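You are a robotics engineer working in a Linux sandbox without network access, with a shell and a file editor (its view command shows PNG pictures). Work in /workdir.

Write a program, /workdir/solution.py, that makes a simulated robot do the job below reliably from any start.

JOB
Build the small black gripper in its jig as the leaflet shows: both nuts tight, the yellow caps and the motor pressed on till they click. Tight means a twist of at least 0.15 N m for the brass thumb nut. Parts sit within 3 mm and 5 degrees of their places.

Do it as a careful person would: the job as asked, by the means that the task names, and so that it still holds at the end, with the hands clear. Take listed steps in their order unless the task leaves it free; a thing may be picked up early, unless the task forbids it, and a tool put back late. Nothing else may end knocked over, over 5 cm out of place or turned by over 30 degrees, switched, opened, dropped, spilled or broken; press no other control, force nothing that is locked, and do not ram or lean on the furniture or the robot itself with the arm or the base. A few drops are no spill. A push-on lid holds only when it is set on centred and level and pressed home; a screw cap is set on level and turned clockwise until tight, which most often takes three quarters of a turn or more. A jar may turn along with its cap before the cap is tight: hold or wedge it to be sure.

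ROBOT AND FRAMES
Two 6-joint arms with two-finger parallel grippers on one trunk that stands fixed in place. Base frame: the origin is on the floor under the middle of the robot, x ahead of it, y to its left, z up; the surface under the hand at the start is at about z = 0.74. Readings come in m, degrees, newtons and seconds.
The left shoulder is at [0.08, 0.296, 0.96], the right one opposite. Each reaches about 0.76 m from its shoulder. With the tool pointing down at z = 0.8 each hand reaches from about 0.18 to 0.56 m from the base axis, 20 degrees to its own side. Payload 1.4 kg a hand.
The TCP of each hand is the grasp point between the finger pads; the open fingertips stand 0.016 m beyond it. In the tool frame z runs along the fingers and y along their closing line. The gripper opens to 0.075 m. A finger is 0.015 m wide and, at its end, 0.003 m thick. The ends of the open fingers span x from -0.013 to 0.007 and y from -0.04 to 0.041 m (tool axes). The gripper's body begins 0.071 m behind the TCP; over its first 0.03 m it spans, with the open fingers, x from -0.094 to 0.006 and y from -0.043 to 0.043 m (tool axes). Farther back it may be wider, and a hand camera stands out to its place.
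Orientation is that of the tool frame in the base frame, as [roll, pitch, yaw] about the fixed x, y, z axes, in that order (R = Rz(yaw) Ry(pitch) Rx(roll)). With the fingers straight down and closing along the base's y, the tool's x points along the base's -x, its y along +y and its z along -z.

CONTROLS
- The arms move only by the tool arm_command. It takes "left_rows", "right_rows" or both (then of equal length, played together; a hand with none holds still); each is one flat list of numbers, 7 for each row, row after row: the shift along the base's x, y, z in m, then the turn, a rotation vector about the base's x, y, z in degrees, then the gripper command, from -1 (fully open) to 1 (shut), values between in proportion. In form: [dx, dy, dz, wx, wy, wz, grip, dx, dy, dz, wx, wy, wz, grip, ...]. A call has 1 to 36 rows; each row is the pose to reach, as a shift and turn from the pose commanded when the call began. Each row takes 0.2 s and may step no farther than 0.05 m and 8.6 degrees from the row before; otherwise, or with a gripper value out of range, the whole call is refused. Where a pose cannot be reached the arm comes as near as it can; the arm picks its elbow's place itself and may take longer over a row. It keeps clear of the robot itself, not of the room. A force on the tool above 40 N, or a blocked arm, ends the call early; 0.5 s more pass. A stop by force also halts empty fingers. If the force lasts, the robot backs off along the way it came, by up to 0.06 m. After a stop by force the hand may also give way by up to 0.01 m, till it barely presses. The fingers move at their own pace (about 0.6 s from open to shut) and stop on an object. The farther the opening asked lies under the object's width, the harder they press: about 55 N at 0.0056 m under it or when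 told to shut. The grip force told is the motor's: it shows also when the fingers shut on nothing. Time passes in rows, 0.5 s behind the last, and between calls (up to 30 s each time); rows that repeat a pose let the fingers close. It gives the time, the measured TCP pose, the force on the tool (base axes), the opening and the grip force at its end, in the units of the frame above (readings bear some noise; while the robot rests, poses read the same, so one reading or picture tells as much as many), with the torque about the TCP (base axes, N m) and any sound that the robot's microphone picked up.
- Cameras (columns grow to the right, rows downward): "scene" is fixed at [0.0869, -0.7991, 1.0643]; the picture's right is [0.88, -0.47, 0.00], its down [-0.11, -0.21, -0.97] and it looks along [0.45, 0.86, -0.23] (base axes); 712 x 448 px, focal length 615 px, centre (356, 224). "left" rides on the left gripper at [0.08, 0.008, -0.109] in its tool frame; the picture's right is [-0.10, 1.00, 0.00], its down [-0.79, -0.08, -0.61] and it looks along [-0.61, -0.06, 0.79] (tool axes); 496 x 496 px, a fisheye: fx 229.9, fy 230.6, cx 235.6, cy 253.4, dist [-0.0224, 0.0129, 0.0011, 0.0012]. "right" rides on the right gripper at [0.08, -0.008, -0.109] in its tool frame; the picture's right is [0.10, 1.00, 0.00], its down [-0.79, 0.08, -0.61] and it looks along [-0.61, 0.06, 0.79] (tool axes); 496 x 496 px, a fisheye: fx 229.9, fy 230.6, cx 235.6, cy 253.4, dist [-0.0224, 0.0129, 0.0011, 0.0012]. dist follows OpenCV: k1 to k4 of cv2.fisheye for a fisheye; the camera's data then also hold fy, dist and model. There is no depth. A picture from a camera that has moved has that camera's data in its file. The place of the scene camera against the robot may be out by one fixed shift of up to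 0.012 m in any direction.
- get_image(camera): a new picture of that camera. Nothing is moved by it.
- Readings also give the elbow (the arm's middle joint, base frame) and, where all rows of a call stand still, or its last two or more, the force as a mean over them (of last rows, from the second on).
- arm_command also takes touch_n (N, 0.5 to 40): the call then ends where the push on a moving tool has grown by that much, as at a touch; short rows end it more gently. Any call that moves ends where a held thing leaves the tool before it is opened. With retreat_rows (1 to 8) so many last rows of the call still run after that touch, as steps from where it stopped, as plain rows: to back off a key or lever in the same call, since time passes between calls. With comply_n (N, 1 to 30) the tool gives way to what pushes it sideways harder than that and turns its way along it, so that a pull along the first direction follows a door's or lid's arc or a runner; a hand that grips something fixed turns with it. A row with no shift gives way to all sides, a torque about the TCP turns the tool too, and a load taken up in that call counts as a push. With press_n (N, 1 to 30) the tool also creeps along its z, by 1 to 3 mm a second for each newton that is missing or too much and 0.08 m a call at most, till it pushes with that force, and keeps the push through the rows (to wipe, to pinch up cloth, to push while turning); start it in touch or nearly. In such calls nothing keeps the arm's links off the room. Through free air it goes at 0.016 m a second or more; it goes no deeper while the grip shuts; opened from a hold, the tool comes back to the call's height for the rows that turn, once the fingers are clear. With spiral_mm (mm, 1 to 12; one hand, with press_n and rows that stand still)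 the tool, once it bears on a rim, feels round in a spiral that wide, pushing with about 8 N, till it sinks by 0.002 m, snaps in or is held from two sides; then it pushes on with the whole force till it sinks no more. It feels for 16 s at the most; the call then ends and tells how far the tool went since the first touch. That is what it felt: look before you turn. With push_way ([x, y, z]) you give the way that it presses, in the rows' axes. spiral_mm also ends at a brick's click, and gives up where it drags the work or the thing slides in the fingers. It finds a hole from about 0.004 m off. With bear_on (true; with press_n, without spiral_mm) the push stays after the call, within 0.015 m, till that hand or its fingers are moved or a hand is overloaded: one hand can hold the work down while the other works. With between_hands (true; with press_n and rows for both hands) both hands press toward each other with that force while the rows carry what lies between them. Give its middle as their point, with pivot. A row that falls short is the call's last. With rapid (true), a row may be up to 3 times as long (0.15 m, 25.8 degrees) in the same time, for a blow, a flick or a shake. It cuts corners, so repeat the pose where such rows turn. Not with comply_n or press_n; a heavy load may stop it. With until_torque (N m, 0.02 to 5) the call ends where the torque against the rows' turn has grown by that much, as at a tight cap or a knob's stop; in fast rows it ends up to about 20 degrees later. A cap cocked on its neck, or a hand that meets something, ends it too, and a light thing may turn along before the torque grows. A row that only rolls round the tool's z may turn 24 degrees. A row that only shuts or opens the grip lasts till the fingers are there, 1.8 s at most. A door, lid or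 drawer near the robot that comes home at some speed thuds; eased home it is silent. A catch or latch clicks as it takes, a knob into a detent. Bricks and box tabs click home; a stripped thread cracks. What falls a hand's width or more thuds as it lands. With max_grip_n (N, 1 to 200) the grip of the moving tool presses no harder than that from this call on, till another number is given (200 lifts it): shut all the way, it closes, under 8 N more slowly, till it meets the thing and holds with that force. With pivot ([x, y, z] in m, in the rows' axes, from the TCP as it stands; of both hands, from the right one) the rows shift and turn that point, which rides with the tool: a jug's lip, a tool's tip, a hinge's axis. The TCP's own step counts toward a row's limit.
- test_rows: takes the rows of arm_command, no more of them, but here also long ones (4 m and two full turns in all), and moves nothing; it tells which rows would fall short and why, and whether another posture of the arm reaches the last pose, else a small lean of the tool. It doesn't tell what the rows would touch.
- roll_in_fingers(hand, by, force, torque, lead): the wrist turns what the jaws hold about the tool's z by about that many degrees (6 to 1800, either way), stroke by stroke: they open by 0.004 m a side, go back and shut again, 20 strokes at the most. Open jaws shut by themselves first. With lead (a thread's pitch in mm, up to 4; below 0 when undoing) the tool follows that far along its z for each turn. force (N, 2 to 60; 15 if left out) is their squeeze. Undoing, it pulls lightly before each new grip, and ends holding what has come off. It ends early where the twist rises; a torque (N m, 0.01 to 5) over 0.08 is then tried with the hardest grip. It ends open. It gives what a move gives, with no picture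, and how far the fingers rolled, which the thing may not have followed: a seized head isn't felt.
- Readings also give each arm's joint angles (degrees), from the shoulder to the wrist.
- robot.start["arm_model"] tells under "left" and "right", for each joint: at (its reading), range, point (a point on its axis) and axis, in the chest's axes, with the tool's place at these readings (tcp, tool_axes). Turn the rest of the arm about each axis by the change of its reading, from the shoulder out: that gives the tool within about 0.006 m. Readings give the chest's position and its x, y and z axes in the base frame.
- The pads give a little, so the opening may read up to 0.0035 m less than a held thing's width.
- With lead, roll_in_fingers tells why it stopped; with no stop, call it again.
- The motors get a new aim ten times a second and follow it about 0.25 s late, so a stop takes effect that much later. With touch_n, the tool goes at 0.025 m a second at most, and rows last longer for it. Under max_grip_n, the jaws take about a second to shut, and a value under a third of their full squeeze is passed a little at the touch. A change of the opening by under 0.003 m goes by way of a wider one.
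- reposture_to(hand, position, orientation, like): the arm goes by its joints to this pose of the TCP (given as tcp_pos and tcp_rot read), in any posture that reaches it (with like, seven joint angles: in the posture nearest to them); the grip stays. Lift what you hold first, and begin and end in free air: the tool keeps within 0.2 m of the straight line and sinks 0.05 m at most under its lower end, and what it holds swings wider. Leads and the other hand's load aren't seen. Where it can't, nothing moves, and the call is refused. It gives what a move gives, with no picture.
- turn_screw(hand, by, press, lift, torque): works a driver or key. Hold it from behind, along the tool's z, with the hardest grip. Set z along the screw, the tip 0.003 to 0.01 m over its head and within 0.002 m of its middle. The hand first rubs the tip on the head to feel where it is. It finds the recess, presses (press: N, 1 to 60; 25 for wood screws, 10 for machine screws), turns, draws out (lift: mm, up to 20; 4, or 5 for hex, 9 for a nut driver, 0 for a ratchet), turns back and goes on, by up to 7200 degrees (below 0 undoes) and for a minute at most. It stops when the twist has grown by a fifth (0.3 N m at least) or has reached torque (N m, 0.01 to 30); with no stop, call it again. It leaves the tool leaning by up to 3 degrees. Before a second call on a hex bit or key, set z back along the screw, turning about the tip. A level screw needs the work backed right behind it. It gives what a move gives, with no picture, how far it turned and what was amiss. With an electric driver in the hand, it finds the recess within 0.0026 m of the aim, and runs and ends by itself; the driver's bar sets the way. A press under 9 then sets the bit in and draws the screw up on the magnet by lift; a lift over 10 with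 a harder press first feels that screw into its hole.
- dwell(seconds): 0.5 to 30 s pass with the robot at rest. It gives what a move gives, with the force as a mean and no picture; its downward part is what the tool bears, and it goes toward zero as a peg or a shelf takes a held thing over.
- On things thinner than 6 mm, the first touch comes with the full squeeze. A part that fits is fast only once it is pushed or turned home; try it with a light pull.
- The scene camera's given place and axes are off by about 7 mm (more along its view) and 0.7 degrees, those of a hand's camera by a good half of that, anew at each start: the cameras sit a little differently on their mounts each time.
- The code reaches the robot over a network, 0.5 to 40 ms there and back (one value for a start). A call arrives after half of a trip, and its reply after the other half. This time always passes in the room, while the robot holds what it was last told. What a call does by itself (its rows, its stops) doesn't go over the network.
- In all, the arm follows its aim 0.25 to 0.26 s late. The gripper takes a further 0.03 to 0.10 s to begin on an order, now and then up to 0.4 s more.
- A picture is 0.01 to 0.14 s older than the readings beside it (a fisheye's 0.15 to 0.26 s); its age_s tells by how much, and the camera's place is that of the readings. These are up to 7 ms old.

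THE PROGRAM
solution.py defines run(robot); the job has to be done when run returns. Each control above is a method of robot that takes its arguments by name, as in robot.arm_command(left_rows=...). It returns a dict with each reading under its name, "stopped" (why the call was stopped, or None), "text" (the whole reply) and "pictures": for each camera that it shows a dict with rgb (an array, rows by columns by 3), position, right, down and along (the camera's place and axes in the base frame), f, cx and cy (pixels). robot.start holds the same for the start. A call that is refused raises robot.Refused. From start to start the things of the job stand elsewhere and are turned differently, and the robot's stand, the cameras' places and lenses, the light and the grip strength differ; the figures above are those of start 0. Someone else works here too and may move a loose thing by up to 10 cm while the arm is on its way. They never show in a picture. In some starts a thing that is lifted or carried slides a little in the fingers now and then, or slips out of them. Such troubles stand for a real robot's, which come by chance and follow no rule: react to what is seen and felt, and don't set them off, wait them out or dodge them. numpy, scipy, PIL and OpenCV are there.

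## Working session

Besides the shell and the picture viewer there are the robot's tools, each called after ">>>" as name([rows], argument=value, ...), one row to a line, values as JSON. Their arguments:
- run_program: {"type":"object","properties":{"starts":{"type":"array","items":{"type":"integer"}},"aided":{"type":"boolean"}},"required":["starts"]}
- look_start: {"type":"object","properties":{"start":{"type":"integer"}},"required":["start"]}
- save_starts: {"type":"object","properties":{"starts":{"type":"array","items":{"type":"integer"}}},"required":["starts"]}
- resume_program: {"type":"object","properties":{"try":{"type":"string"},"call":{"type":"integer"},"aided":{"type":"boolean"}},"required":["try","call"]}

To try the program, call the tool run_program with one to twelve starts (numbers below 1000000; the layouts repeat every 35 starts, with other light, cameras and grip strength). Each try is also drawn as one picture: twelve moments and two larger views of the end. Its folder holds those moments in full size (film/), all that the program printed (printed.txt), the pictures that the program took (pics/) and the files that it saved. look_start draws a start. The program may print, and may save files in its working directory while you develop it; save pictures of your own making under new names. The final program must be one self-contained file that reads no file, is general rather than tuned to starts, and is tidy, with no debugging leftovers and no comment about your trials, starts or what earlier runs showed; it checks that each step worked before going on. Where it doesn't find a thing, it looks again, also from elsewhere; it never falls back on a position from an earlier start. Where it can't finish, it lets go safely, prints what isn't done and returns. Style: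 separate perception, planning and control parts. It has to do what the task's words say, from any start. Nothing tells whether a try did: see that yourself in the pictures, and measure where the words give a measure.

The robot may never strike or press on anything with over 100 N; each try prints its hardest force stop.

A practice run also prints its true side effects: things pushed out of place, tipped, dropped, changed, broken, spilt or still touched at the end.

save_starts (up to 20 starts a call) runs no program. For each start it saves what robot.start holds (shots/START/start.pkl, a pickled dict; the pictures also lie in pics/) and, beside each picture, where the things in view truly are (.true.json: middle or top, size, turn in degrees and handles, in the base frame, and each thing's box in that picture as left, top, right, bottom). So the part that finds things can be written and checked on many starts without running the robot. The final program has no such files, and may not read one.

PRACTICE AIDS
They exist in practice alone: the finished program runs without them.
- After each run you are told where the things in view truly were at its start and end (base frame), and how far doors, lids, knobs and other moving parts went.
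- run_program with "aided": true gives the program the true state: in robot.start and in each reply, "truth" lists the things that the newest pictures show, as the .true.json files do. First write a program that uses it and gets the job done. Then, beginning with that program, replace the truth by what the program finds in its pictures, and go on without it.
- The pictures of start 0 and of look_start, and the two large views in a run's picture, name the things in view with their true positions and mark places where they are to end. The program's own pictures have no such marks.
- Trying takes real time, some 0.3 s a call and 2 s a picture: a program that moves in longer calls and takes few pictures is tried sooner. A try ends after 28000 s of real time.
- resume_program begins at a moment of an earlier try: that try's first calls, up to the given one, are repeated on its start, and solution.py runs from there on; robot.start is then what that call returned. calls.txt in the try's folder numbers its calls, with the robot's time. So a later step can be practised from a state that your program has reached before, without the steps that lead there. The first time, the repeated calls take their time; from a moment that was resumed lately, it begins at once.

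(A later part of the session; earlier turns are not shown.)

```bash
cd /workdir; dev/pk 026_start88 "right pad" 15 | cut -c1-400 | grep -v "set \|shut" | head -19; dev/pk 026_start74 "left nut" 15 | cut -c1-400 | head -12;
```

```text
559 == right pad right 15.00 35.00 True 1.82
575 watch [1.6 .1 -.3 .1 1.8 -1.0] .46 TRUE [6.4 7.4 .9 2.0 0] seat [-.2 -.7 0] cam [-.3 .3 1.4]
577 watch [1.4 .1 -.3 .1 1.8 -.9] .42 TRUE [6.5 7.3 .7 2.0 1.0] seat [-.2 -.5 0] cam [.1 .1 .6]
(3.1 .9 17.3 y-.2) (3.2 .9 17.8 y-.3) (2.1 1.7 17.6 y-.3) (2.9 1.6 17.9 y-.3) (1.5 1.5 17.8 y-.3) (3.0 .4 17.8 y-.3) (1.3 2.1 17.9 y.1) (1.8 -.1 16.8 y-.2) (2.3 1.6 17.8 y-.3) (1.7 .1 17.8 y-.2) (2.1 .3 17.4 y-.3) (1.6 1.1 17.9 y-.2) (1.8 .8 18.2 y-.4) (2.0 1.6 17.5 y-.3) 631 setback the part does not go on
641 == right pad right 15.00 40.00 True 2.15
657 watch [1.9 0 .6 .1 1.8 -.6] .50 TRUE [7.2 8.0 .6 1.1 1.0] seat [2.1 1.6 0] cam [0 .5 .9]
659 watch [1.9 -.1 .6 .1 1.8 -.7] .45 TRUE [6.9 9.4 -.1 1.2 2.0] seat [2.2 1.7 0] cam [-.3 1.3 .2]
(.9 1.0 17.7 y0) (2.2 .8 18.1 y-.3) (.9 .9 17.9 y.1) (2.6 -.3 17.6 y-.3) (1.4 1.4 17.3 y-.2) (2.8 .5 17.8 y-.3) (1.8 1.3 17.1 y-.3) (2.8 1.3 17.7 y0) (2.6 1.7 18.0 y-.3) (2.4 1.0 17.2 y-.4) (3.0 -.2 17.3 y-.2) (2.4 1.0 17.2 y-.1) (2.3 .2 17.5 y-.2) (1.4 .2 18.0 y-.3) 713 setback the part does not go on
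723 == right pad right 15.00 30.00 True 2.79
739 watch [2.8 .3 .3 0 1.0 -.5] .41 TRUE [2.8 6.1 1.8 1.7 0] seat [1.9 1.5 0] cam [-1.9 -1.1 1.1]
741 watch [2.7 .3 .3 0 .8 -.6] .39 TRUE [2.8 8.3 .4 2.1 2.0] seat [1.9 .8 0] cam [-2.8 .2 -.1]
(.7 1.2 16.3 y-.2) (.8 .3 15.6 y-.2) (.4 -.2 16.6 y-.3) (1.1 .5 15.5 y-.2) (.5 1.7 16.0 y.1) (1.6 -.9 16.7 y-.2) (.1 -.8 16.3 y-.1) (.8 -.5 15.6 y-.2) (.3 .8 15.6 y-.1) (1.0 -.6 16.2 y-.2) (1.6 -.6 14.6 y-.3) (.8 .4 16.4 y-.2) (.4 -.2 16.5 y-.1) (1.8 .1 16.6 y-.2) 795 setback the part does not go on
805 == right pad right 15.00 24.00 False 3.00
822 == right pad left 15.00 30.00 True 1.76
838 watch [1.7 0 .1 -.1 .2 .7] .46 TRUE [4.1 6.8 .5 -.1 1.0] seat [.4 1.3 0] cam [-.7 -.2 .5]
840 watch [1.6 -.1 .1 -.1 .2 .6] .47 TRUE [5.1 6.7 .9 .8 1.0] seat [2.8 1.9 0] cam [-.8 -.3 1.6]
(.4 .4 17.0 y-.2) (1.2 -.5 17.3 y-.2) (1.6 -.9 18.3 y0) (-2.2 2.5 7.8 y0) 855 stir -1.00 1.50 1.00 [.1 -1.1 2.0 -.1 -.2 .1]
856 stir -1.00 3 1.00 [1.6 -1.4 .9 -.4 -.4 -.3]
861 seated [.4 -.1 -.4 .2 -.2 -1.3] .76 True TRUE [6.1 6.6 .7 -.1 0]
548 == left nut left 23.50 10.00 True 1.00
557 shut 22.80 [-1.5 0 -.8 0 -.2 0] [-.4 0 -1.1 0 .5 0] .50 TRUE [-3.8 -2.0 -.9 -135.8 0]
561 watch [-1.8 -.1 -1.2 0 .5 0] .33 TRUE [-4.2 -5.7 -7.4 -135.7 2.0] seat [-.2 .9 0] cam [-.9 -.8 -.2]
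563 watch [-1.8 -.2 -1.0 .1 -.3 0] .33 TRUE [-3.5 -5.4 -7.3 -135.7 2.0] seat [-.1 1.0 0] cam [-.6 -.7 -.2]
(-1.5 .9 7.5 y0) (-1.3 .4 7.4 y.1) (.4 1.3 12.8 y.1) (.7 -.3 12.6 y0) (-1.0 1.4 6.9 y.2) (.7 -.6 12.8 y.1) (1.0 -.1 12.4 y.3) (.3 -.5 12.8 y.1) (-.2 -.1 7.5 y.1) (0 .1 12.7 y.2) (-.8 -1.4 6.6 y0) (.2 .3 12.6 y.4) (.4 .1 12.7 y.3) (-.5 .2 12.6 y0) 617 setback the part does not go on
623 set [.7 -.5 -12.5 -.2 -.7 .2] 22.80
627 == left nut left 23.50 .00 True 1.07
637 shut 22.80 [-.2 0 -.2 0 -.1 0] [1.0 .2 -.5 .1 .7 0] .37 TRUE [-3.5 -2.7 -1.2 -136.0 0]
641 watch [.7 -.3 -1.0 .2 2.8 0] .48 TRUE [-3.8 -2.5 -.2 -135.4 1.0] seat [-.5 .7 0] cam [-.9 .8 -.4]
643 watch [.7 -.5 -.9 .2 2.9 0] .44 TRUE [-3.8 -2.9 -.4 -135.6 3.0] seat [-.3 .6 0] cam [-.7 1.1 -.4]
(1.6 -.9 5.7 y-.1) (.2 1.0 -.1 y.2) 650 stir -1.00 1.50 1.00 [0 .1 -.4 .1 .3 .1]
651 first .03
```

```bash
cd /workdir && ls && wc -l src/*.py && cat src/n_builder.py
```

```text
dev
old
pics
runs
shots
solution.py
src
start0
   105 src/a_geometry.py
   190 src/b_shape.py
    97 src/c_arm.py
   162 src/c_things.py
   199 src/d_vision.py
   137 src/e_calibrate.py
   161 src/f_detect.py
    69 src/g_bench.py
    63 src/h_terrain.py
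   205 src/i_grasps.py
    57 src/j_routes.py
   128 src/m_rig.py
   413 src/n_builder.py
  1986 total
# ======================================================================================
# Control: doing the job
# ======================================================================================

TIGHT_TWIST = 0.38
FREE_TURNS, MOST_TURNS = 4.5, 10


class Hunch:
    """How likely a seat lies off where it was seen: ahead, aside, and turned (all in mm)."""

    def __init__(self, spread):
        self.offsets = lattice(*[(4 * size, 0.5) if size > 0.1 else None for size in spread])
        self.belief = (1 + length(self.offsets / spread) ** 2 / 4) ** -3.5

    def best(self):
        return self.offsets[self.belief.argmax()]

    def rule_out(self, offset):
        self.belief *= 1 - 0.8 * np.exp(-0.5 * length((self.offsets - offset) / (1.3, 1.0, 1.0)) ** 2)


class Load:
    """A part in a hand: where it sits in the fingers, and where against the hand's reckoned pose."""

    def __init__(self, part, grasp, in_hand, doubt):
        self.part, self.grasp, self.hand, self.doubt = part, grasp, grasp.hand, doubt
        self.pivot = pose(PAD_POINT, tool_rotation(0, grasp.tilt).T)
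        settled = self.slip(in_hand) * (1, 0, 1, 0, 1, grasp.round)
        self.in_hand = self.reckoned = self.pivot @ nudged(np.eye(4), settled) @ inverse(grasp.tool @ self.pivot)

    def slip(self, in_hand):
        """How the part sits against the plan: ahead, aside and up, and turned about these."""
        return difference(inverse(self.pivot) @ in_hand @ self.grasp.tool @ self.pivot, np.eye(4))

    def seen_in(self, view, ahead, pitch):
        """The part's pose in the hand as the view shows it, given how far off it may be (mm, degrees)."""
        hand = view.camera @ inverse(view.arm.mount())
        yaw = 0.01 if self.part.kind.period == 0 else 4 if self.grasp.round else 0.8
        spread = np.array([ahead, 0.5, self.doubt, 0.4, pitch, yaw]) * UNITS
        seen = fit_thing(view, Freedom(Thing(self.part.kind, hand @ self.in_hand), spread, hand @ self.pivot))
        return inverse(hand) @ seen.place, seen.score

    def tool_for(self, place, height):
        return raised(place, height) @ inverse(self.reckoned)


class Builder:
    """Keeps track of where everything is, and works through the leaflet."""

    def __init__(self, robot):
        self.rig = Rig(robot)
        self.arms = self.rig.arms
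        self.jig, self.loose, self.built, self.load = None, [], {}, None

    def terrain(self, without=None):
        return Terrain(self.surroundings, [self.jig, *self.built.values(), *(part for part in self.loose if part is not without)])

    def survey(self):
        rig, views = self.rig, []
        for poses in survey_poses(self.arms):
            rig.follow({hand: [tool] for hand, tool in poses.items()})
            views += [rig.look(hand) for hand in HANDS]
        self.jig = Thing(JIG, calibrate(self.arms, views))
        close_ups = []
        for hand, arm in self.arms.items():
            rig.follow({OTHER[hand]: [rest_pose(self.arms[OTHER[hand]])]})
            for tool in calibration_poses(arm, self.jig):
                rig.follow({hand: [tool]})
                close_ups.append(rig.look(hand))
        self.jig.place = calibrate(self.arms, views + close_ups, self.jig.place)
        wanted = collections.Counter(step.kind for step in STEPS.values())
        self.loose = find_parts(views, Grid((0.16, -0.7), (0.86, 0.7), 2 * MM), wanted, [self.jig])
        self.table, self.surroundings = survey_surroundings(views, Terrain.COARSE, self.loose + [self.jig])

    def limb(self, hand):
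        return cKDTree(limb_points(self.arms[hand], self.rig.tool(hand)))

    def travel(self, hand, goals, load=None):
        """Moves the hand to the first of the goals to which there is a free way."""
        rig, terrain = self.rig, self.terrain(load and load.part)
        points = hand_points(round(max(rig.grip[hand], rig.opening(hand)) / MM))
        if load:
            points = np.vstack([points, apply(load.in_hand, load.part.kind.shape.sole[::3])])
        for goal in itertools.islice(goals, 12):
            route = plan_route(self.arms[hand], terrain, rig.tool(hand), goal, points, self.limb(OTHER[hand]))
            if route:
                rig.lag[hand] = np.zeros(6)
                return rig.follow({hand: route}, 0.7 if load else 1.0)
        raise Setback("there is no free way")

    def park(self, hand):
        rest = rest_pose(self.arms[hand])
        self.rig.grip[hand] = FULL_OPENING
        if length(self.rig.tool(hand)[:3, 3] - rest[:3, 3]) > 0.02:
            self.travel(hand, [rest])

    def search(self, part, hand):
        arm, views = self.arms[hand], []
        reach = np.clip(length(part.middle[:2] - arm.base[:2]) - 0.02, 0.27, 0.48)
        self.rig.grip[hand] = FULL_OPENING
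        for swing in (-18, 18):
            self.travel(hand, [arm.station(arm.bearing(part.middle) + swing * DEG, reach, 0.18, 20 * DEG)])
            views.append(self.rig.look(hand))
        taken = [self.jig] + [other for other in self.loose if other is not part]
        found = find_parts(views, Grid(part.middle[:2] - 0.2, part.middle[:2] + 0.2, 2 * MM), {part.kind: 1}, taken)
        DEBUG("search", [(thing.middle / MM, thing.score) for thing in found])
        if not found:
            raise RuntimeError("not found")
        part.place = found[0].place

    def touch_table(self, hand, tool):
        """Lowers the finger tips from just above the pose until they touch. Returns the height that they read."""
        for depth in (4 * MM, 9 * MM):
            error = self.rig.ease(hand, raised(tool, -depth), 0.08)
            DEBUG("touch", error / U)
            if error[2] < -2.5 * MM:
                break
        self.rig.relax(hand)
        return apply(self.rig.tool(hand), FINGER_TIP)[:, 2].min()

    def reach_on_table(self, part, grasp):
        """Brings the fingers round a part on the table. Returns its pose, and how sure its height is (mm)."""
        rig, hand = self.rig, grasp.hand
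        view = rig.look(hand)
        place, support = fit_upright(part.kind, part.place, [view], 5 * MM, 0.7 * MM)
        DEBUG("hover", difference(place, part.place)[[0, 1, 2, 5]] / U[[0, 1, 2, 5]], support)
        if support < 0.35:
            raise Lost("the part is no longer where it was")
        part.place = place
        terrain, lowest = self.terrain(), raised(place @ grasp.tool, -grasp.level)
        openings = [opening for opening in (grasp.opening(ROOMY), grasp.opening(2 * ROOMY))
                    if grasp.level < 4 * MM or terrain.clearance(lowest[None], hand_points(round(opening / MM)))[0] > 1]
        rig.grip[hand] = openings[0] if openings else grasp.opening(ROOMY)
        target = lowest if openings else place @ grasp.tool
        for height, speed, learn in ((0.022, 0.3, 0.6), (0.008, 0.12, 0.4)):
            rig.ease(hand, raised(target, height), speed, learn)
        if openings:
            floor = self.touch_table(hand, target)
            place, _ = fit_upright(part.kind, raised(place, floor - place[2, 3]), [view], 4 * MM, 0.05 * MM, 0.1)
            DEBUG("floor", (floor - TABLE) / MM, difference(place @ grasp.tool, rig.tool(hand)) / U)
        if grasp.level:
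            rig.settle(hand, place @ grasp.tool)
        elif length(difference(place @ grasp.tool, rig.tool(hand))[:2]) > 2.5 * MM:
            rig.ease(hand, raised(place @ grasp.tool, 0.006), 0.08, 0.5)
            place = raised(place, self.touch_table(hand, place @ grasp.tool) - place[2, 3])
        return place, 0.4 if openings else 1.5

    def reach_on_work(self, part, grasp):
        """Brings the fingers round a part that rests on other things. Returns as reach_on_table does."""
        rig, hand = self.rig, grasp.hand
        view, others = rig.look(hand), [self.jig, *self.built.values()]
        fit_work(view, self.jig, [], [part, *others])
        seen = fit_thing(view, Freedom(part, np.array([1, 1, 1, 2, 2, 2]) * UNITS), others)
        DEBUG("perched", difference(seen.place, part.place) / U, seen.score, TRUE(seen))
        if seen.score < 0.28:
            raise Lost("the part is no longer where it was")
        place = view.reckoned_camera() @ inverse(view.camera) @ seen.place
        rig.grip[hand] = grasp.opening(CRAMPED)
        rig.ease(hand, raised(place @ grasp.tool, 0.03), 0.3, 0.6)
        for height in (0.018, 0):
            rig.settle(hand, raised(place @ grasp.tool, height))
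        return place, 1.5

    def pick(self, part, transfer):
        rig, grasp, hand = self.rig, transfer.grasp, transfer.grasp.hand
        part.place = raised(transfer.source, TABLE - transfer.source[2, 3] if part.on_table else 0)
        self.park(OTHER[hand])
        rig.grip[hand] = FULL_OPENING
        self.travel(hand, [raised(part.place @ grasp.tool, HOVER)])
        place, doubt = self.reach_on_table(part, grasp) if part.on_table else self.reach_on_work(part, grasp)
        rig.set_grip(hand, 0.0)
        if not grasp.width - 3 * MM < rig.opening(hand) < grasp.span + 1.5 * MM:
            DEBUG("shut", rig.opening(hand) / MM)
            self.let_go(hand, min(rig.opening(hand) + RELEASE, FULL_OPENING))
            raise Lost("the fingers missed the part")
        load = self.load = Load(part, grasp, inverse(rig.tool(hand)) @ place, doubt)
        before = load.slip(load.in_hand)
        load.in_hand, support = load.seen_in(rig.look(hand), 1.5, 0.5)
        load.reckoned = load.in_hand
        DEBUG("shut", rig.opening(hand) / MM, before / U, load.slip(load.in_hand) / U, support, TRUE(Thing(part.kind, rig.tool(hand) @ load.in_hand)))
        if part.on_table:
            rig.ease(hand, raised(place @ grasp.tool, HOVER), 0.3)
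        else:
            self.draw_off(hand)
        return load

    def find_seat(self, step, view, hidden_by=()):
        labels = sorted({"body", *(base for base, _ in step.anchors)} & set(self.built))
        bases = fit_work(view, self.jig, [self.built[label] for label in labels], [*self.built.values(), *hidden_by])
        return seat_on(step, self.jig, dict(zip(labels, bases)))

    def inspect(self, step, load):
        """Looks where the part is in the hand, and the hand against the work. Returns the seat."""
        view, tool = self.rig.look(load.hand), self.rig.tool(load.hand)
        in_hand, support = load.seen_in(view, 1.2, 1.3)
        seat = self.find_seat(step, view, [Thing(step.kind, tool @ in_hand)])
        load.reckoned = inverse(tool) @ view.camera @ inverse(view.arm.mount()) @ in_hand
        DEBUG("watch", load.slip(in_hand) / U, support, TRUE(Thing(step.kind, tool @ in_hand)), "seat",
              (difference(inverse(self.jig.place) @ seat, step.seat) / U)[[0, 1, 5]], "cam", difference(tool @ load.reckoned, tool @ in_hand)[:3] / MM)
        return seat

    def set_down(self, load, place):
        rig, hand = self.rig, load.hand
        self.travel(hand, [load.tool_for(place, HOVER)], load)
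        rig.ease(hand, load.tool_for(place, 0.012), 0.25, 0.6)
        DEBUG("set", rig.ease(hand, load.tool_for(place, -0.004), 0.08) / U, rig.opening(hand) / MM)
        self.let_go(hand, load.grasp.opening(RELEASE))
        load.part.place = place

    def let_go(self, hand, opening):
        """Opens the fingers with the arm at ease, and lifts them clear."""
        rig = self.rig
        rig.relax(hand)
        self.load, start = None, rig.tool(hand)
        rig.set_grip(hand, opening)
        rig.ease(hand, raised(start, 0.015), 0.1)
        rig.ease(hand, raised(start, HOVER), 0.3)

    def gap(self, load, goal):
        """How far the held part is from the goal."""
        return difference(self.rig.tool(load.hand) @ load.reckoned, goal)

    def stir(self, load, goal, height, force, radius, turn, rows):
        """Lowers the part to the height and pushes with the force, while working it round in a spiral."""
        rig, hand = self.rig, load.hand
        swells, phases = np.r_[np.linspace(0.15, 1, rows - 2), 0.5, 0][:, None], 0.95 * np.arange(rows)
        ways = np.c_[np.cos(phases), np.sin(phases), np.zeros(rows)]
        steps = swells * np.c_[radius * ways, turn * np.sin(0.6 * phases)[:, None] * UP]
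        aims = rig.aim_for(hand, np.array([load.tool_for(nudged(goal, step), height) for step in steps]))
        forces = force * np.minimum(np.arange(1, rows + 1) / 3, 1)[:, None] * (0.5 * np.minimum(swells * radius / (2 * MM), 1) * ways - UP)
        strain = self.arms[hand].strain(rig.joints[hand], goal[:3, 3], forces)
        rig.play({hand: np.vstack([rig.paced(hand, aims[-1:], 0.05), aims + strain])})
        DEBUG("stir", height / MM, force, radius / MM, self.gap(load, goal) / U)
        return self.gap(load, goal)[2]

    def feel_on(self, step, load, turn):
        """Pecks at the seat until the part goes over its pins. Returns the seat as it was felt."""
        rig, hand, rim = self.rig, load.hand, step.kind.shape.radius
        goal = self.inspect(step, load) @ turn
        turn_spread = 1.5 if step.kind is PINION else 0.6 if step.kind.period else 0.1
        hunch, axes = Hunch((1.5 + 1.5 * (load.grasp.tilt > 42 * DEG), 0.8, turn_spread)), rot_z(yaw_of(rig.tool(hand) @ load.pivot))
        rig.ease(hand, load.tool_for(goal, step.depth + 0.009), 0.06, 0.5)
        goal = self.inspect(step, load) @ turn
        for count in range(14):
            offset = hunch.best()
            aim = nudged(goal, np.r_[axes[:, :2] @ offset[:2], 0, 0, offset[2] / rim] * MM)
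            if count:
                rig.ease(hand, load.tool_for(aim, step.depth + 0.018), 0.12)
                rig.ease(hand, load.tool_for(aim, step.depth + 0.008), 0.08, 0.3)
            near = rig.ease(hand, load.tool_for(aim, step.depth + 0.003), 0.04)
            height = self.stir(load, aim, step.depth - (4 * MM if step.depth > 10 * MM else 3 * MM), 1.5, 1.5 * MM, 0.7 * MM / rim * bool(step.kind.period), 9)
            gap = self.gap(load, goal)
            DEBUG("peck", offset, near[:3] / MM, (axes.T @ gap[:3]) / MM)
            if height < step.depth - (4 * MM if step.depth > 10 * MM else 3 * MM):
                return nudged(goal, gap * (1, 1, 0, 0, 0, 1))
            hunch.rule_out(offset)
        raise Setback("the part does not go on")

    def push_home(self, step, load, goal):
        """Works the part down its pins. Returns whether it has arrived."""
        clicks = step.kind in (CAP, MOTOR)
        for force in (1.5, 3, 5, 8):
            if clicks and self.rig.has_heard("snap"):
                break
            turn = 1.5 * MM / step.kind.shape.radius if force > 2 else 0
            height = self.stir(load, nudged(goal, self.gap(load, goal) * (0.7, 0.7, 0, 0, 0, 0.7)), -MM, force, MM, turn, 10)
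            if not clicks and height < 2 * MM:
                break
        return self.rig.has_heard("snap") if clicks else height < 4.5 * MM

    def draw_off(self, hand):
        """Lifts the held part gently off whatever it has gone over."""
        rig = self.rig
        rig.relax(hand)
        start = rig.tool(hand)
        rig.ease(hand, raised(start, 0.02), 0.04)
        rig.ease(hand, raised(start, HOVER), 0.2)

    def insert(self, step, load, goal):
        rig, hand = self.rig, load.hand
        turn = inverse(self.jig.place @ step.seat) @ goal
        self.travel(hand, [load.tool_for(goal, HOVER)], load)
        rig.ease(hand, load.tool_for(goal, step.depth + 0.018), 0.2, 0.6)
        rig.heard.clear()
        goal = self.feel_on(step, load, turn)
        if not self.push_home(step, load, goal):
            SAVE(self, "stuck", step.label, load, goal)
            raise Setback("the part does not go down")
        if step.kind is NUT:
            self.start_thread(load, goal)
        self.let_go(hand, load.grasp.opening(RELEASE))
        load.part.place = self.jig.place @ step.seat @ turn

    def check_seat(self, step, part, hand):
        """Looks at a part that has been set on, and notes where it is. Returns whether it sits right."""
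        view = self.rig.look(hand)
        seat = self.find_seat(step, view, [part]) @ inverse(self.jig.place @ step.seat) @ part.place
        seen, right = fit_seated(view, part.kind, seat, [self.jig, *self.built.values()])
        DEBUG("seated", difference(seen.place, seat) / U, seen.score, right, TRUE(Thing(step.kind, seat)))
        part.place, part.score = seen.place, seen.score
        return right

    def swing(self, grasp, places, force=0.0):
        """Carries the hand round with the nut's poses, bearing down with the force. Returns the twist on it."""
        hand, axis = grasp.hand, places[0][:3, 3]
        arm = self.arms[hand]
        aims = [joints + arm.strain(joints, axis, -force * UP) for joints in arm.joints_for(places @ grasp.tool)]
        self.rig.play({hand: self.rig.paced(hand, aims, 1.1)})
        return self.rig.twist(hand, axis)

    def start_thread(self, load, goal):
        """Gives the nut a first turn before it is let go."""
        felt = pose((self.rig.tool(load.hand) @ inverse(load.grasp.tool))[:3, 3])
        for places in free_strokes(self.arms, self.terrain(load.part), load.grasp, felt):
            turns = np.array([wrapped(yaw_of(goal) - yaw_of(place)) for place in places])
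            if ((turns > 0) & (turns < 15 * DEG)).any():
                DEBUG("first", self.swing(load.grasp, places[(turns > 0) & (turns < 45 * DEG)], 1.5))

    def stroke(self, grasp, places, pace):
        """Turns the nut through the poses, so many at a time. Returns whether it has become tight."""
        rig, hand = self.rig, grasp.hand
        rig.set_grip(hand, 0.0)
        if abs(rig.opening(hand) - grasp.width) > 4 * MM:
            raise Setback("the fingers missed the nut")
        done, twist = 1, 0.0
        seen = []
        while done < len(places) and twist < TIGHT_TWIST:
            count = 1 if twist > TIGHT_TWIST / 2 else pace
            twist = self.swing(grasp, places[done:done + count], 1.0)
            seen.append(round(twist * 100))
            done += count
        DEBUG("turn", *seen, rig.opening(hand) / MM, (difference(rig.tool(hand) @ inverse(grasp.tool), places[0]) / U)[:3])
        rig.set_grip(hand, grasp.opening(NUT_SPARE))
        return twist >= TIGHT_TWIST

    def screw_down(self, step, part):
        """Runs the nut down stroke by stroke, and feels for the twist more often as it nears the cover."""
        rig, halfway = self.rig, pose(-THREAD / 2 * UP)
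        grasp, places = plan_stroke(self.arms, self.terrain(part), self.jig.place @ step.seat @ halfway)
        if len(places) < 7:
            raise Setback("there is no room to turn the nut")
        hand, middle = grasp.hand, len(places) // 2
        DEBUG("stroke", hand, grasp.tilt / DEG, len(places) * 7 - 7)
        self.park(OTHER[hand])
        rig.grip[hand] = FULL_OPENING
        self.travel(hand, [raised(places[middle] @ grasp.tool, HOVER)])
        view = rig.look(hand)
        seat = self.find_seat(step, view, [part])
        places[:, :3, 3] = (view.reckoned_camera() @ inverse(view.camera) @ seat @ halfway)[:3, 3]
        rig.grip[hand] = grasp.opening(NUT_SPARE)
        for height, speed in ((0.025, 0.3), (0, 0.12)):
            rig.ease(hand, raised(places[middle] @ grasp.tool, height), speed)
        for turns in np.arange(0, MOST_TURNS, (len(places) - 1) * STROKE_STEP / (2 * np.pi)):
            self.swing(grasp, places[::-1] if turns else places[middle::-1])
            if self.stroke(grasp, places, 7 if turns < FREE_TURNS else 2):
                break
        else:
            raise Setback("the nut does not get tight")
        rig.ease(hand, raised(rig.tool(hand), HOVER), 0.2)
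        part.place = self.jig.place @ step.seat @ halfway @ halfway
        DEBUG("NOTE", "tight %.1f" % turns)
        if not self.check_seat(step, part, hand) and turns < FREE_TURNS:
            raise Setback("the nut binds before it is down")

    def set_on(self, step):
        """Brings a part to the step's seat, trying again after setbacks. Returns the part."""
        avoid, reseats = [], 0
        for attempt in range(12):
            seat = self.jig.place @ step.seat
            parts = [part for part in self.loose if part.kind is step.kind]
            plans = [(*plan_transfer(self.arms, self.terrain(part), self.table, part, seat, avoid), part)
                     for part in [part for part in parts if not part.on_table] or parts]
            cost, transfer, part = min(plans, key=lambda plan: plan[0])
            hand = transfer.grasp.hand
            DEBUG("==", step.label, hand, transfer.grasp.width / MM, transfer.grasp.tilt / DEG, transfer.final, cost)
            assert cost < np.inf
            try:
                load = self.pick(part, transfer)
                if not transfer.final:
                    self.set_down(load, transfer.goal)
                    continue
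                self.insert(step, load, transfer.goal)
                if self.check_seat(step, part, hand) or step.kind in (CAP, MOTOR, NUT) or reseats == 2:
                    return part
                reseats += 1
                DEBUG("NOTE", "reseat")
                if part.score < 0.4:
                    raise Lost("the part has not stayed in its seat")
            except Lost as lost:
                DEBUG("setback", lost)
                if self.load:
                    self.load = None
                    SAVE(self, "dropped", step.label, part, hand)
                    DEBUG("at", self.rig.tool(hand)[:3, 3] / MM)
                    part.place = flat_pose(*self.rig.tool(hand)[:2, 3], TABLE)
                self.search(part, hand)
            except Setback as setback:
                DEBUG("setback", setback)
                avoid.append(transfer.grasp)
                if self.load:
                    assert len(avoid) < 4
                    self.draw_off(hand)
                    self.set_down(self.load, part.place)
        raise RuntimeError("gave up")

    def do_step(self, step):
        part, seat = self.set_on(step), self.jig.place @ step.seat
        if step.kind is NUT:
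            self.screw_down(step, part)
            seat = raised(seat, -THREAD)
        self.loose.remove(part)
        self.built[step.label] = Thing(step.kind, seat)
```

```bash
cd /workdir && cat src/a_geometry.py src/b_shape.py src/c_things.py
```

```text
"""Builds the link gripper in its jig, step by step as the leaflet shows.

The file has five parts: geometry, models of the things, perception, planning and control.
Poses are 4 x 4 matrices in metres. The things' drawings are in millimetres, in the jig's
axes: x to the right, y towards the gripper's finger tips, z up.
"""
import collections
import functools
import itertools

import cv2
import numpy as np
from scipy import ndimage
from scipy.spatial import ConvexHull, cKDTree
from scipy.spatial.transform import Rotation

# ======================================================================================
# Geometry
# ======================================================================================

MM = 0.001
DEG = np.pi / 180
UP = np.array([0.0, 0.0, 1.0])
HANDS = ("left", "right")
OTHER = {"left": "right", "right": "left"}
OUTWARD = {"left": 1.0, "right": -1.0}


def rot_x(angle):
    c, s = np.cos(angle), np.sin(angle)
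    return np.array([[1, 0, 0], [0, c, -s], [0, s, c]])


def rot_y(angle):
    c, s = np.cos(angle), np.sin(angle)
    return np.array([[c, 0, s], [0, 1, 0], [-s, 0, c]])


def rot_z(angle):
    c, s = np.cos(angle), np.sin(angle)
    return np.array([[c, -s, 0], [s, c, 0], [0, 0, 1]])


def rot_of(vector):
    return cv2.Rodrigues(np.asarray(vector, float))[0]


def vector_of(rotation):
    return Rotation.from_matrix(rotation).as_rotvec()


def pose(position=(0, 0, 0), rotation=None):
    matrix = np.eye(4)
    matrix[:3, 3] = position
    if rotation is not None:
        matrix[:3, :3] = rotation
    return matrix


def flat_pose(x, y, z, yaw=0.0):
    return pose((x, y, z), rot_z(yaw))


def inverse(matrix):
    return pose(-matrix[:3, :3].T @ matrix[:3, 3], matrix[:3, :3].T)


def apply(matrix, points):
    return np.asarray(points) @ matrix[:3, :3].T + matrix[:3, 3]


def nudged(matrix, step):
    """The pose shifted by step[:3] and turned about its own origin by step[3:], in outer axes."""
    return pose(matrix[:3, 3] + step[:3], rot_of(step[3:]) @ matrix[:3, :3])


def difference(to, since):
    """The step for which nudged(since, step) equals to."""
    return np.r_[to[:3, 3] - since[:3, 3], vector_of(to[:3, :3] @ since[:3, :3].T)]


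def raised(matrix, height):
    return pose(matrix[:3, 3] + height * UP, matrix[:3, :3])


def yaw_of(matrix):
    return np.arctan2(matrix[1, 0] - matrix[0, 1], matrix[0, 0] + matrix[1, 1])


def tilt_of(matrix):
    return np.arccos(np.clip(matrix[2, 2], -1, 1))


def wrapped(angle, period=2 * np.pi):
    return (angle + period / 2) % period - period / 2


def length(vectors):
    return np.linalg.norm(vectors, axis=-1)


def unit(vectors):
    return vectors / (length(vectors)[..., None] + 1e-12)


# ======================================================================================
# Models of the things
# ======================================================================================


def arc(centre, radius, start, end, step=15):
    angles = np.linspace(start, end, max(2, round(abs(end - start) / step) + 1)) * DEG
    return np.asarray(centre) + radius * np.c_[np.cos(angles), np.sin(angles)]


def circle(centre, diameter):
    return arc(centre, diameter / 2, 0, 350, 10)


def rounded(corners, radii):
    """A polygon whose corners are rounded off with the given radii."""
    corners, points = np.asarray(corners, float), []
    for i, radius in enumerate(np.broadcast_to(radii, len(corners))):
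        before = unit(corners[i] - corners[i - 1])
        after = unit(corners[(i + 1) % len(corners)] - corners[i])
        turn = np.arctan2(before[0] * after[1] - before[1] * after[0], before @ after)
        inward = np.sign(turn) * np.array([-before[1], before[0]])
        centre = corners[i] + radius * (inward - before * abs(np.tan(turn / 2)))
        start = np.arctan2(-inward[1], -inward[0]) / DEG
        points += list(arc(centre, radius, start, start + turn / DEG)) if radius else [corners[i]]
    return np.array(points)


def box(x0, y0, x1, y1, radius=0):
    return rounded([(x0, y0), (x1, y0), (x1, y1), (x0, y1)], radius)


def mirrored(outline):
    return (np.asarray(outline) * (-1, 1))[::-1]


def teeth(count, root, tip, foot_width, tip_width, phase):
    """The outline of a spur gear, with one tooth at the angle phase (degrees)."""
    flank = np.array([(root, -foot_width / 2, 0), (tip, -tip_width / 2, 0),
                      (tip, tip_width / 2, 0), (root, foot_width / 2, 0)])
    return np.vstack([flank @ rot_z((phase + 360 * i / count) * DEG).T for i in range(count)])[:, :2]


class Solid:
    """An upright prism: a counter-clockwise outline with holes, between two heights (mm)."""

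    def __init__(self, material, bottom, top, outline, holes=(), spacing=1.2):
        self.material, self.bottom, self.top, self.spacing = material, bottom, top, spacing
        self.outline, self.holes = np.asarray(outline, float), list(holes)

    def mirror(self):
        return Solid(self.material, self.bottom, self.top, mirrored(self.outline),
                     [mirrored(hole) for hole in self.holes], self.spacing)

    def loops(self):
        return [self.outline] + [hole[::-1] for hole in self.holes]


class Edges:
    """Sample points on a thing's edges: place, direction, outward side and material."""

    def __init__(self, points, tangents, outward, materials):
        self.points, self.tangents, self.outward, self.materials = points, tangents, outward, materials

    def __len__(self):
        return len(self.points)

    def __getitem__(self, chosen):
        return Edges(self.points[chosen], self.tangents[chosen], self.outward[chosen], self.materials[chosen])


class Shape:
    """A rigid thing made of solids. It tells which edges a camera sees and what it hides."""

    CELL = 0.25 * MM

    def __init__(self, solids):
        self.solids = solids
        corners = np.vstack([solid.outline for solid in solids])
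        self.low = np.r_[corners.min(0) - 1, min(solid.bottom for solid in solids)] * MM
        self.high = np.r_[corners.max(0) + 1, max(solid.top for solid in solids)] * MM
        self.middle = (self.low + self.high) / 2
        self.radius = length(corners * MM - self.middle[:2]).max()
        self._sample_edges()
        self._draw_heights()
        self.roof, self.sole = self._top_points(3), self._top_points(10) * (1, 1, 0)

    def _sample_edges(self):
        """Each sample has the normals of the two faces that meet in it."""
        rows = []
        for solid in self.solids:
            if solid.material is None:
                continue
            material = MATERIALS.index(solid.material)
            for loop in solid.loops():
                sides = np.roll(loop, -1, 0) - loop
                ends = np.cumsum(length(sides))
                along = np.c_[unit(sides), np.zeros(len(loop))]
                normals = np.cross(along, UP)
                count = round(ends[-1] / solid.spacing)
                for distance in (np.arange(count) + 0.5) * ends[-1] / count:
                    i = np.searchsorted(ends, distance)
                    x, y = loop[i] + sides[i] - (ends[i] - distance) * along[i, :2]
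                    rows.append((x, y, solid.top, *along[i], *normals[i], *UP, material))
                    rows.append((x, y, solid.bottom, *along[i], *normals[i], *-UP, material))
                for i in np.flatnonzero(np.cross(np.roll(along, 1, 0), along)[:, 2] > 0):
                    for z in np.arange(solid.bottom + 1, solid.top - 0.9, solid.spacing):
                        rows.append((*loop[i], z, *UP, *normals[i - 1], *normals[i], material))
        rows = np.array(rows)
        self.points, self.tangents = rows[:, :3] * MM, rows[:, 3:6]
        self.faces, self.materials = (rows[:, 6:9], rows[:, 9:12]), rows[:, 12].astype(int)

    def _draw_heights(self):
        size = np.ceil((self.high - self.low)[:2] / self.CELL).astype(int) + 1
        self.heights = np.full(size, self.low[2] - MM, np.float32)
        for solid in sorted(self.solids, key=lambda solid: solid.top):
            mask = np.zeros(size, np.uint8)
            loops = [(loop * MM - self.low[:2])[:, ::-1] / self.CELL for loop in solid.loops()]
            cv2.fillPoly(mask, [np.round(loop).astype(np.int32) for loop in loops], 1)
            self.heights[cv2.erode(mask, np.ones((3, 3))) > 0] = solid.top * MM

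    def _top_points(self, stride):
        heights = self.heights[::stride, ::stride]
        covered = heights > self.low[2]
        return np.c_[self.low[:2] + np.argwhere(covered) * stride * self.CELL, heights[covered]]

    def height_at(self, points):
        cells = np.round((points[..., :2] - self.low[:2]) / self.CELL).astype(int)
        cells = np.clip(cells, 0, np.array(self.heights.shape) - 1)
        return self.heights[cells[..., 0], cells[..., 1]]

    def edges_from(self, eye):
        """The outlines, and the creases round the top faces, that are turned to the eye."""
        first, second = (np.sum((eye - self.points) * face, 1) > 0 for face in self.faces)
        crease = first & second & (self.faces[1][:, 2] > 0.5)
        outward = np.where(crease[:, None], self.faces[0] - UP, self.faces[0] + self.faces[1])
        materials = np.where(crease, CREASE_OF[self.materials], self.materials)
        edges = Edges(self.points, self.tangents, outward, materials)
        edges = edges[((first != second) | crease) & (materials >= 0)]
        return edges[~self.hides(edges.points + 0.3 * MM * unit(self._lift(edges)), eye)]

    @staticmethod
    def _lift(edges):
        return np.c_[edges.outward[:, :2], np.abs(edges.outward[:, 2])]

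    def hides(self, points, eye):
        """Which of the points (in this thing's frame) are hidden behind it from the eye."""
        rays = eye - points + 1e-9
        bounds = np.sort([(self.low - points) / rays, (self.high - points) / rays], axis=0)
        enter = np.maximum(bounds[0].max(1), 0.6 * MM / length(rays))
        leave = np.minimum(bounds[1].min(1), 1.0)
        hidden = leave > enter
        if hidden.any():
            span = (leave - enter)[hidden]
            steps = np.linspace(0, 1, int(np.clip((span * length(rays[hidden])).max() / MM, 2, 70)))
            way = points[hidden, None] + (enter[hidden, None] + span[:, None] * steps)[..., None] * rays[hidden, None]
            hidden[hidden] = (self.height_at(way) - 0.2 * MM > way[..., 2]).any(1)
        return hidden


class Hulls:
    """Convex bodies that stand in a camera's way."""

    def __init__(self, corner_sets, margin):
        self.planes = [np.unique(ConvexHull(corners).equations.round(6), axis=0) for corners in corner_sets]
        self.margin = margin

    def hides(self, points, eye):
        hidden = np.zeros(len(points), bool)
        for planes in self.planes:
            start = points @ planes[:, :3].T + planes[:, 3] - self.margin
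            rate = (eye - points) @ planes[:, :3].T + 1e-12
            enter = np.where(rate < 0, -start / rate, 0).max(1)
            leave = np.where(rate > 0, -start / rate, 1).min(1)
            hidden |= np.maximum(enter, 0) < np.minimum(leave, 1)
        return hidden


# For each material, the mix of red, green and blue that falls on leaving it. Bare metal
# mirrors its surroundings, so any change of colour counts there.
EDGE_COLOURS = {
    "black": (-0.45, -0.35, -0.2), "green": (-1.2, 0.6, 0.0), "plate": (-0.95, 0.0, 1.0),
    "red": (0.6, -0.9, 0.0), "blue": (-0.6, 0.0, 0.5), "yellow": (0.2, 0.45, -0.95),
    "white": (0.0, 0.3, 0.7), "crease": (0.5, 0.5, 0.5), "metal": (0.0, 0.0, 0.0),
}
MATERIALS = list(EDGE_COLOURS)
METAL = MATERIALS.index("metal")
CREASES = {"plate": "crease", "red": "crease", "blue": "crease", "white": "white", "yellow": "metal", "metal": "metal"}
CREASE_OF = np.array([MATERIALS.index(CREASES[name]) if name in CREASES else -1 for name in MATERIALS])

def pin(centre, diameter, bottom, top, material="metal"):
    return Solid(material, bottom, top, circle(centre, diameter), spacing=0.8)


def both_sides(solids):
    return solids + [solid.mirror() for solid in solids]


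TABLE = 0.74
JIG_PLATE = 10 * MM
LEAFLET_LEAN = 30 * DEG
PEDESTAL_FRONT, PEDESTAL_SIDE, PEDESTAL_HEIGHT = 0.165, 0.46, 0.16
LINK_ANGLE = 40
LINK_ARM = 42 * np.array([np.cos(LINK_ANGLE * DEG), np.sin(LINK_ANGLE * DEG)])
GEAR_PIN, IDLER_PIN = np.array([16.3, 0.0]), np.array([8.0, 24.0])
STUD, PINION_PIN, SENSOR_SEAT = np.array([46.0, -28.2]), np.array([-16.3, -26.4]), np.array([18.0, -29.0])
FINGER_TAB = np.array([-26.7, 68.0])
THREAD = 6 * MM
PLATE_OUTLINE = rounded([(-55, -41), (55, -41), (55, 13), (17, 13), (17, 33), (-17, 33), (-17, 13), (-55, 13)],
                        [6.5, 6.5, 6.5, 0, 6.5, 6.5, 0, 6.5])


def jig_solids():
    def slot(centre, start, end):
        bend = arc(centre, 7.4, LINK_ANGLE + 90, LINK_ANGLE - 90, 20)
        run_out = [point + LINK_ARM * (at - point[axis]) / LINK_ARM[axis]
                   for point, (axis, at) in ((bend[0], start), (bend[-1], end))]
        return np.vstack([run_out[0], bend, run_out[1]])

    rest = np.vstack([slot(GEAR_PIN + LINK_ARM, (0, 29), (1, 19.3)), (64, 19.3), (64, 66.2), (29, 66.2),
                      slot(IDLER_PIN + LINK_ARM, (0, 29), (0, 29))])
    return [Solid("plate", -JIG_PLATE / MM, 0, box(-84.2, -79.3, 84.2, 115), spacing=3)] + both_sides([
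        Solid("green", 0, 4.9, [(42, -47.8), (62, -47.8), (62, -33.9), (55.8, -33.9), (55.8, -41.5), (42, -41.5)]),
        Solid("green", 0, 4.9, [(42, 14), (55.8, 14), (55.8, 4.3), (62, 4.3), (62, 20.2), (42, 20.2)]),
        Solid("green", 0, 15.4, box(15.2, 88.3, 26.8, 103.9)),
        Solid(None, 0, 8, box(29, 19.3, 64, 66.2)),
        Solid("green", 8, 10, rest)])


def body_solids():
    return [Solid("black", 0, 8, PLATE_OUTLINE), Solid("black", 0, 16, box(-14.5, -60, 14.5, -41)),
            pin(PINION_PIN, 5.5, 8, 14.5), pin(SENSOR_SEAT - (6, 0), 4, 8, 14), pin(SENSOR_SEAT + (6, 0), 4, 8, 14),
            *both_sides([pin(GEAR_PIN, 6, 8, 20.5), pin(IDLER_PIN, 6, 8, 20.5),
                         pin(STUD, 11.6, 8, 16.5), pin(STUD, 5.4, 16.5, 34)])]


def idler_solids():
    outline = np.vstack([arc((0, 0), 6.5, 90, 270), arc((42, 0), 6.5, -90, 90)])
    return [Solid("metal", 0, 7, outline, [circle((0, 0), 6.7)]), pin((42, 0), 6, 7, 23)]


def gear_link_solids():
    gear = teeth(16, 13.5, 17.5, 3.0, 1.4, 17.0)
    gear = gear[(gear[:, 0] < 0) | (abs(gear[:, 1]) > 7)]
    outline = np.vstack([gear, (12, -6.5), arc((42, 0), 6.5, -90, 90), (12, 6.5)])
    return [Solid("metal", 0, 7, outline, [circle((0, 0), 6.7)]), pin((42, 0), 6, 7, 23)]


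def finger_solids():
    spine = np.array([(0, 0), IDLER_PIN - GEAR_PIN, (FINGER_TAB[0], 51.7), (FINGER_TAB[0], 75.5)])
    ways = unit(np.diff(spine, axis=0))
    angles, normals = np.arctan2(ways[:, 1], ways[:, 0]) / DEG, ways[:, ::-1] * (1, -1)
    widths = np.array([7.4, 7.0, 7.0])
    mitres = np.array([np.linalg.solve(normals[i:i + 2], widths[i:i + 2]) for i in (0, 1)])
    outline = np.vstack([arc(spine[0], widths[0], angles[0] + 90, angles[0] + 270), spine[1:3] + mitres,
                         arc(spine[3], widths[2], angles[2] - 90, angles[2] + 90), (spine[1:3] - mitres)[::-1]])
    return [Solid("black", 0, 7, outline, [circle(hole, 6.7) for hole in spine[:2]]),
            Solid("black", 7, 25, box(*(FINGER_TAB - (3, 11)), *(FINGER_TAB + (3, 11))))]


def cover_solids():
    holes = [circle(at * (side, 1), size) for side in (-1, 1) for at, size in ((GEAR_PIN, 7.5), (IDLER_PIN, 7.5), (STUD, 6.3))]
    return [Solid("black", 0, 6, PLATE_OUTLINE, holes + [circle(PINION_PIN, 17)])]


class Kind:
    """A kind of thing: its shape, its colour at the height shown_at, and the turn that maps it on itself."""

    def __init__(self, name, solids, tone=None, period=360, shown_at=5):
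        self.name, self.shape, self.tone = name, Shape(solids), tone
        self.period, self.shown_at = period * DEG, shown_at * MM


class Thing:
    """One thing of a kind, at a pose."""

    def __init__(self, kind, place, score=1.0):
        self.kind, self.place, self.score = kind, place, score

    @property
    def middle(self):
        return apply(self.place, self.kind.shape.middle)

    @property
    def on_table(self):
        return self.place[2, 3] < TABLE + 5 * MM and tilt_of(self.place) < 3 * DEG

    def overlaps(self, other):
        """Whether the two claim the same patch of the table."""
        small, large = sorted((self, other), key=lambda thing: thing.kind.shape.radius)
        if length(self.middle[:2] - other.middle[:2]) > large.kind.shape.radius + small.kind.shape.radius:
            return False
        heights = large.kind.shape.height_at(apply(inverse(large.place) @ small.place, small.kind.shape.sole))
        return np.mean(heights > large.kind.shape.low[2]) > 0.25


JIG = Kind("jig", jig_solids())
BODY = Kind("body", body_solids(), "black")
BRASS_LINK = Kind("brass gear link", gear_link_solids(), "brass")
STEEL_LINK = Kind("steel gear link", gear_link_solids(), "steel")
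IDLER = Kind("idler link", idler_solids(), "steel")
SENSOR = Kind("sensor", [Solid("blue", 0, 8, box(-12, -7, 12, 7, 2), [circle((x, 0), 4.8) for x in (-6, 6)], 0.8)], "blue", 180)
PINION = Kind("pinion", [Solid("white", 0, 7, teeth(10, 7.7, 11.5, 3.0, 1.4, 0), spacing=0.8),
                         pin((0, 0), 8, 7, 21.5, "white")], "white", 36)
LEFT_FINGER = Kind("left finger", [solid.mirror() for solid in finger_solids()], "black")
RIGHT_FINGER = Kind("right finger", finger_solids(), "black")
CAP = Kind("cap", [pin((0, 0), 13.6, 0.2, 12.5, "yellow")], "yellow", 0)
PAD = Kind("pad", [Solid("red", 0, 16, box(-7.5, -15, 7.5, 15, 2.2), [box(-3.5, -11.4, 3.5, 11.4)])], "red", 180)
COVER = Kind("cover", cover_solids(), "black")
NUT = Kind("nut", [Solid("metal", 0, 16, circle((0, 0), 24), [circle((0, 0), 7)])], "brass", 0)
MOTOR = Kind("motor", [pin((0, 0), 16, 0, 5.2, None), pin((0, 0), 26.2, 5.2, 43.5), pin((0, 0), 23.3, 43.5, 49.3, "black")],
             "black", 0, shown_at=47)

# A robot finger in the tool's axes, with y counted from its pad: the outline that the hand's
# camera sees, and cross-sections as (z, x of its back, y of its inner face, y of its outer face).
FINGER_OUTLINE = np.array([(6.3, 23.3, -49.8), (6.3, 15.9, -31.8), (6.3, 7.6, -12.0), (6.3, 3.1, 13.2), (5.9, 2.6, 16.0),
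                           (6.0, 0.1, 14.9), (-4.3, -0.2, 14.0), (-20.7, 0.3, -2.4), (-44.3, 2.2, -27.0)]) * MM
FINGER_SECTIONS = np.array([(16, -4, 0, 2.8), (-12, -28, 0.8, 7.6), (-48, -80, 3, 23), (-60, -93, 3.6, 24)]) * MM
FINGER_FRONT = 6.3 * MM
FULL_OPENING = 75 * MM


class OpenFingers:
    """The outline of the fully opened fingers, for locating the hand in its own camera."""

    def __init__(self):
        rows = []
        outwards = [(0, 1, 0)] * 4 + [(0, 0, 1)] + [(0, -1, 0)] * 3
        for side in ((1, 1, 1), (1, -1, 1)):
            for start, end, outward in zip(FINGER_OUTLINE, FINGER_OUTLINE[1:], outwards):
                count = max(2, round(length(end - start) / (1.5 * MM)))
                for share in (np.arange(count) + 0.5) / count:
                    point = start + share * (end - start) + (0, FULL_OPENING / 2, 0)
                    rows.append(np.array([point, unit(end - start), outward]) * side)
        self.edges = Edges(*np.swapaxes(rows, 0, 1), np.full(len(rows), MATERIALS.index("black")))

    def edges_from(self, _eye):
        return self.edges


@functools.lru_cache(maxsize=None)
def hand_hulls(opening_mm, margin=1.5 * MM):
    """The fingers and the gripper's body, as things that block a view."""
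    corner_sets = [list(itertools.product((-0.095, 0.01), (-0.063, 0.063), (-0.09, -0.05))),
                   list(itertools.product((-0.078, -0.01), (-0.034, 0.034), (-0.25, -0.09)))]
    for side in (-1, 1):
        sections = [[(x, side * (opening_mm * MM / 2 + y), z) for x in (back, FINGER_FRONT) for y in faces]
                    for z, back, *faces in FINGER_SECTIONS]
        corner_sets += [lower + upper for lower, upper in zip(sections, sections[1:])]
    return Hulls(corner_sets, margin)
```

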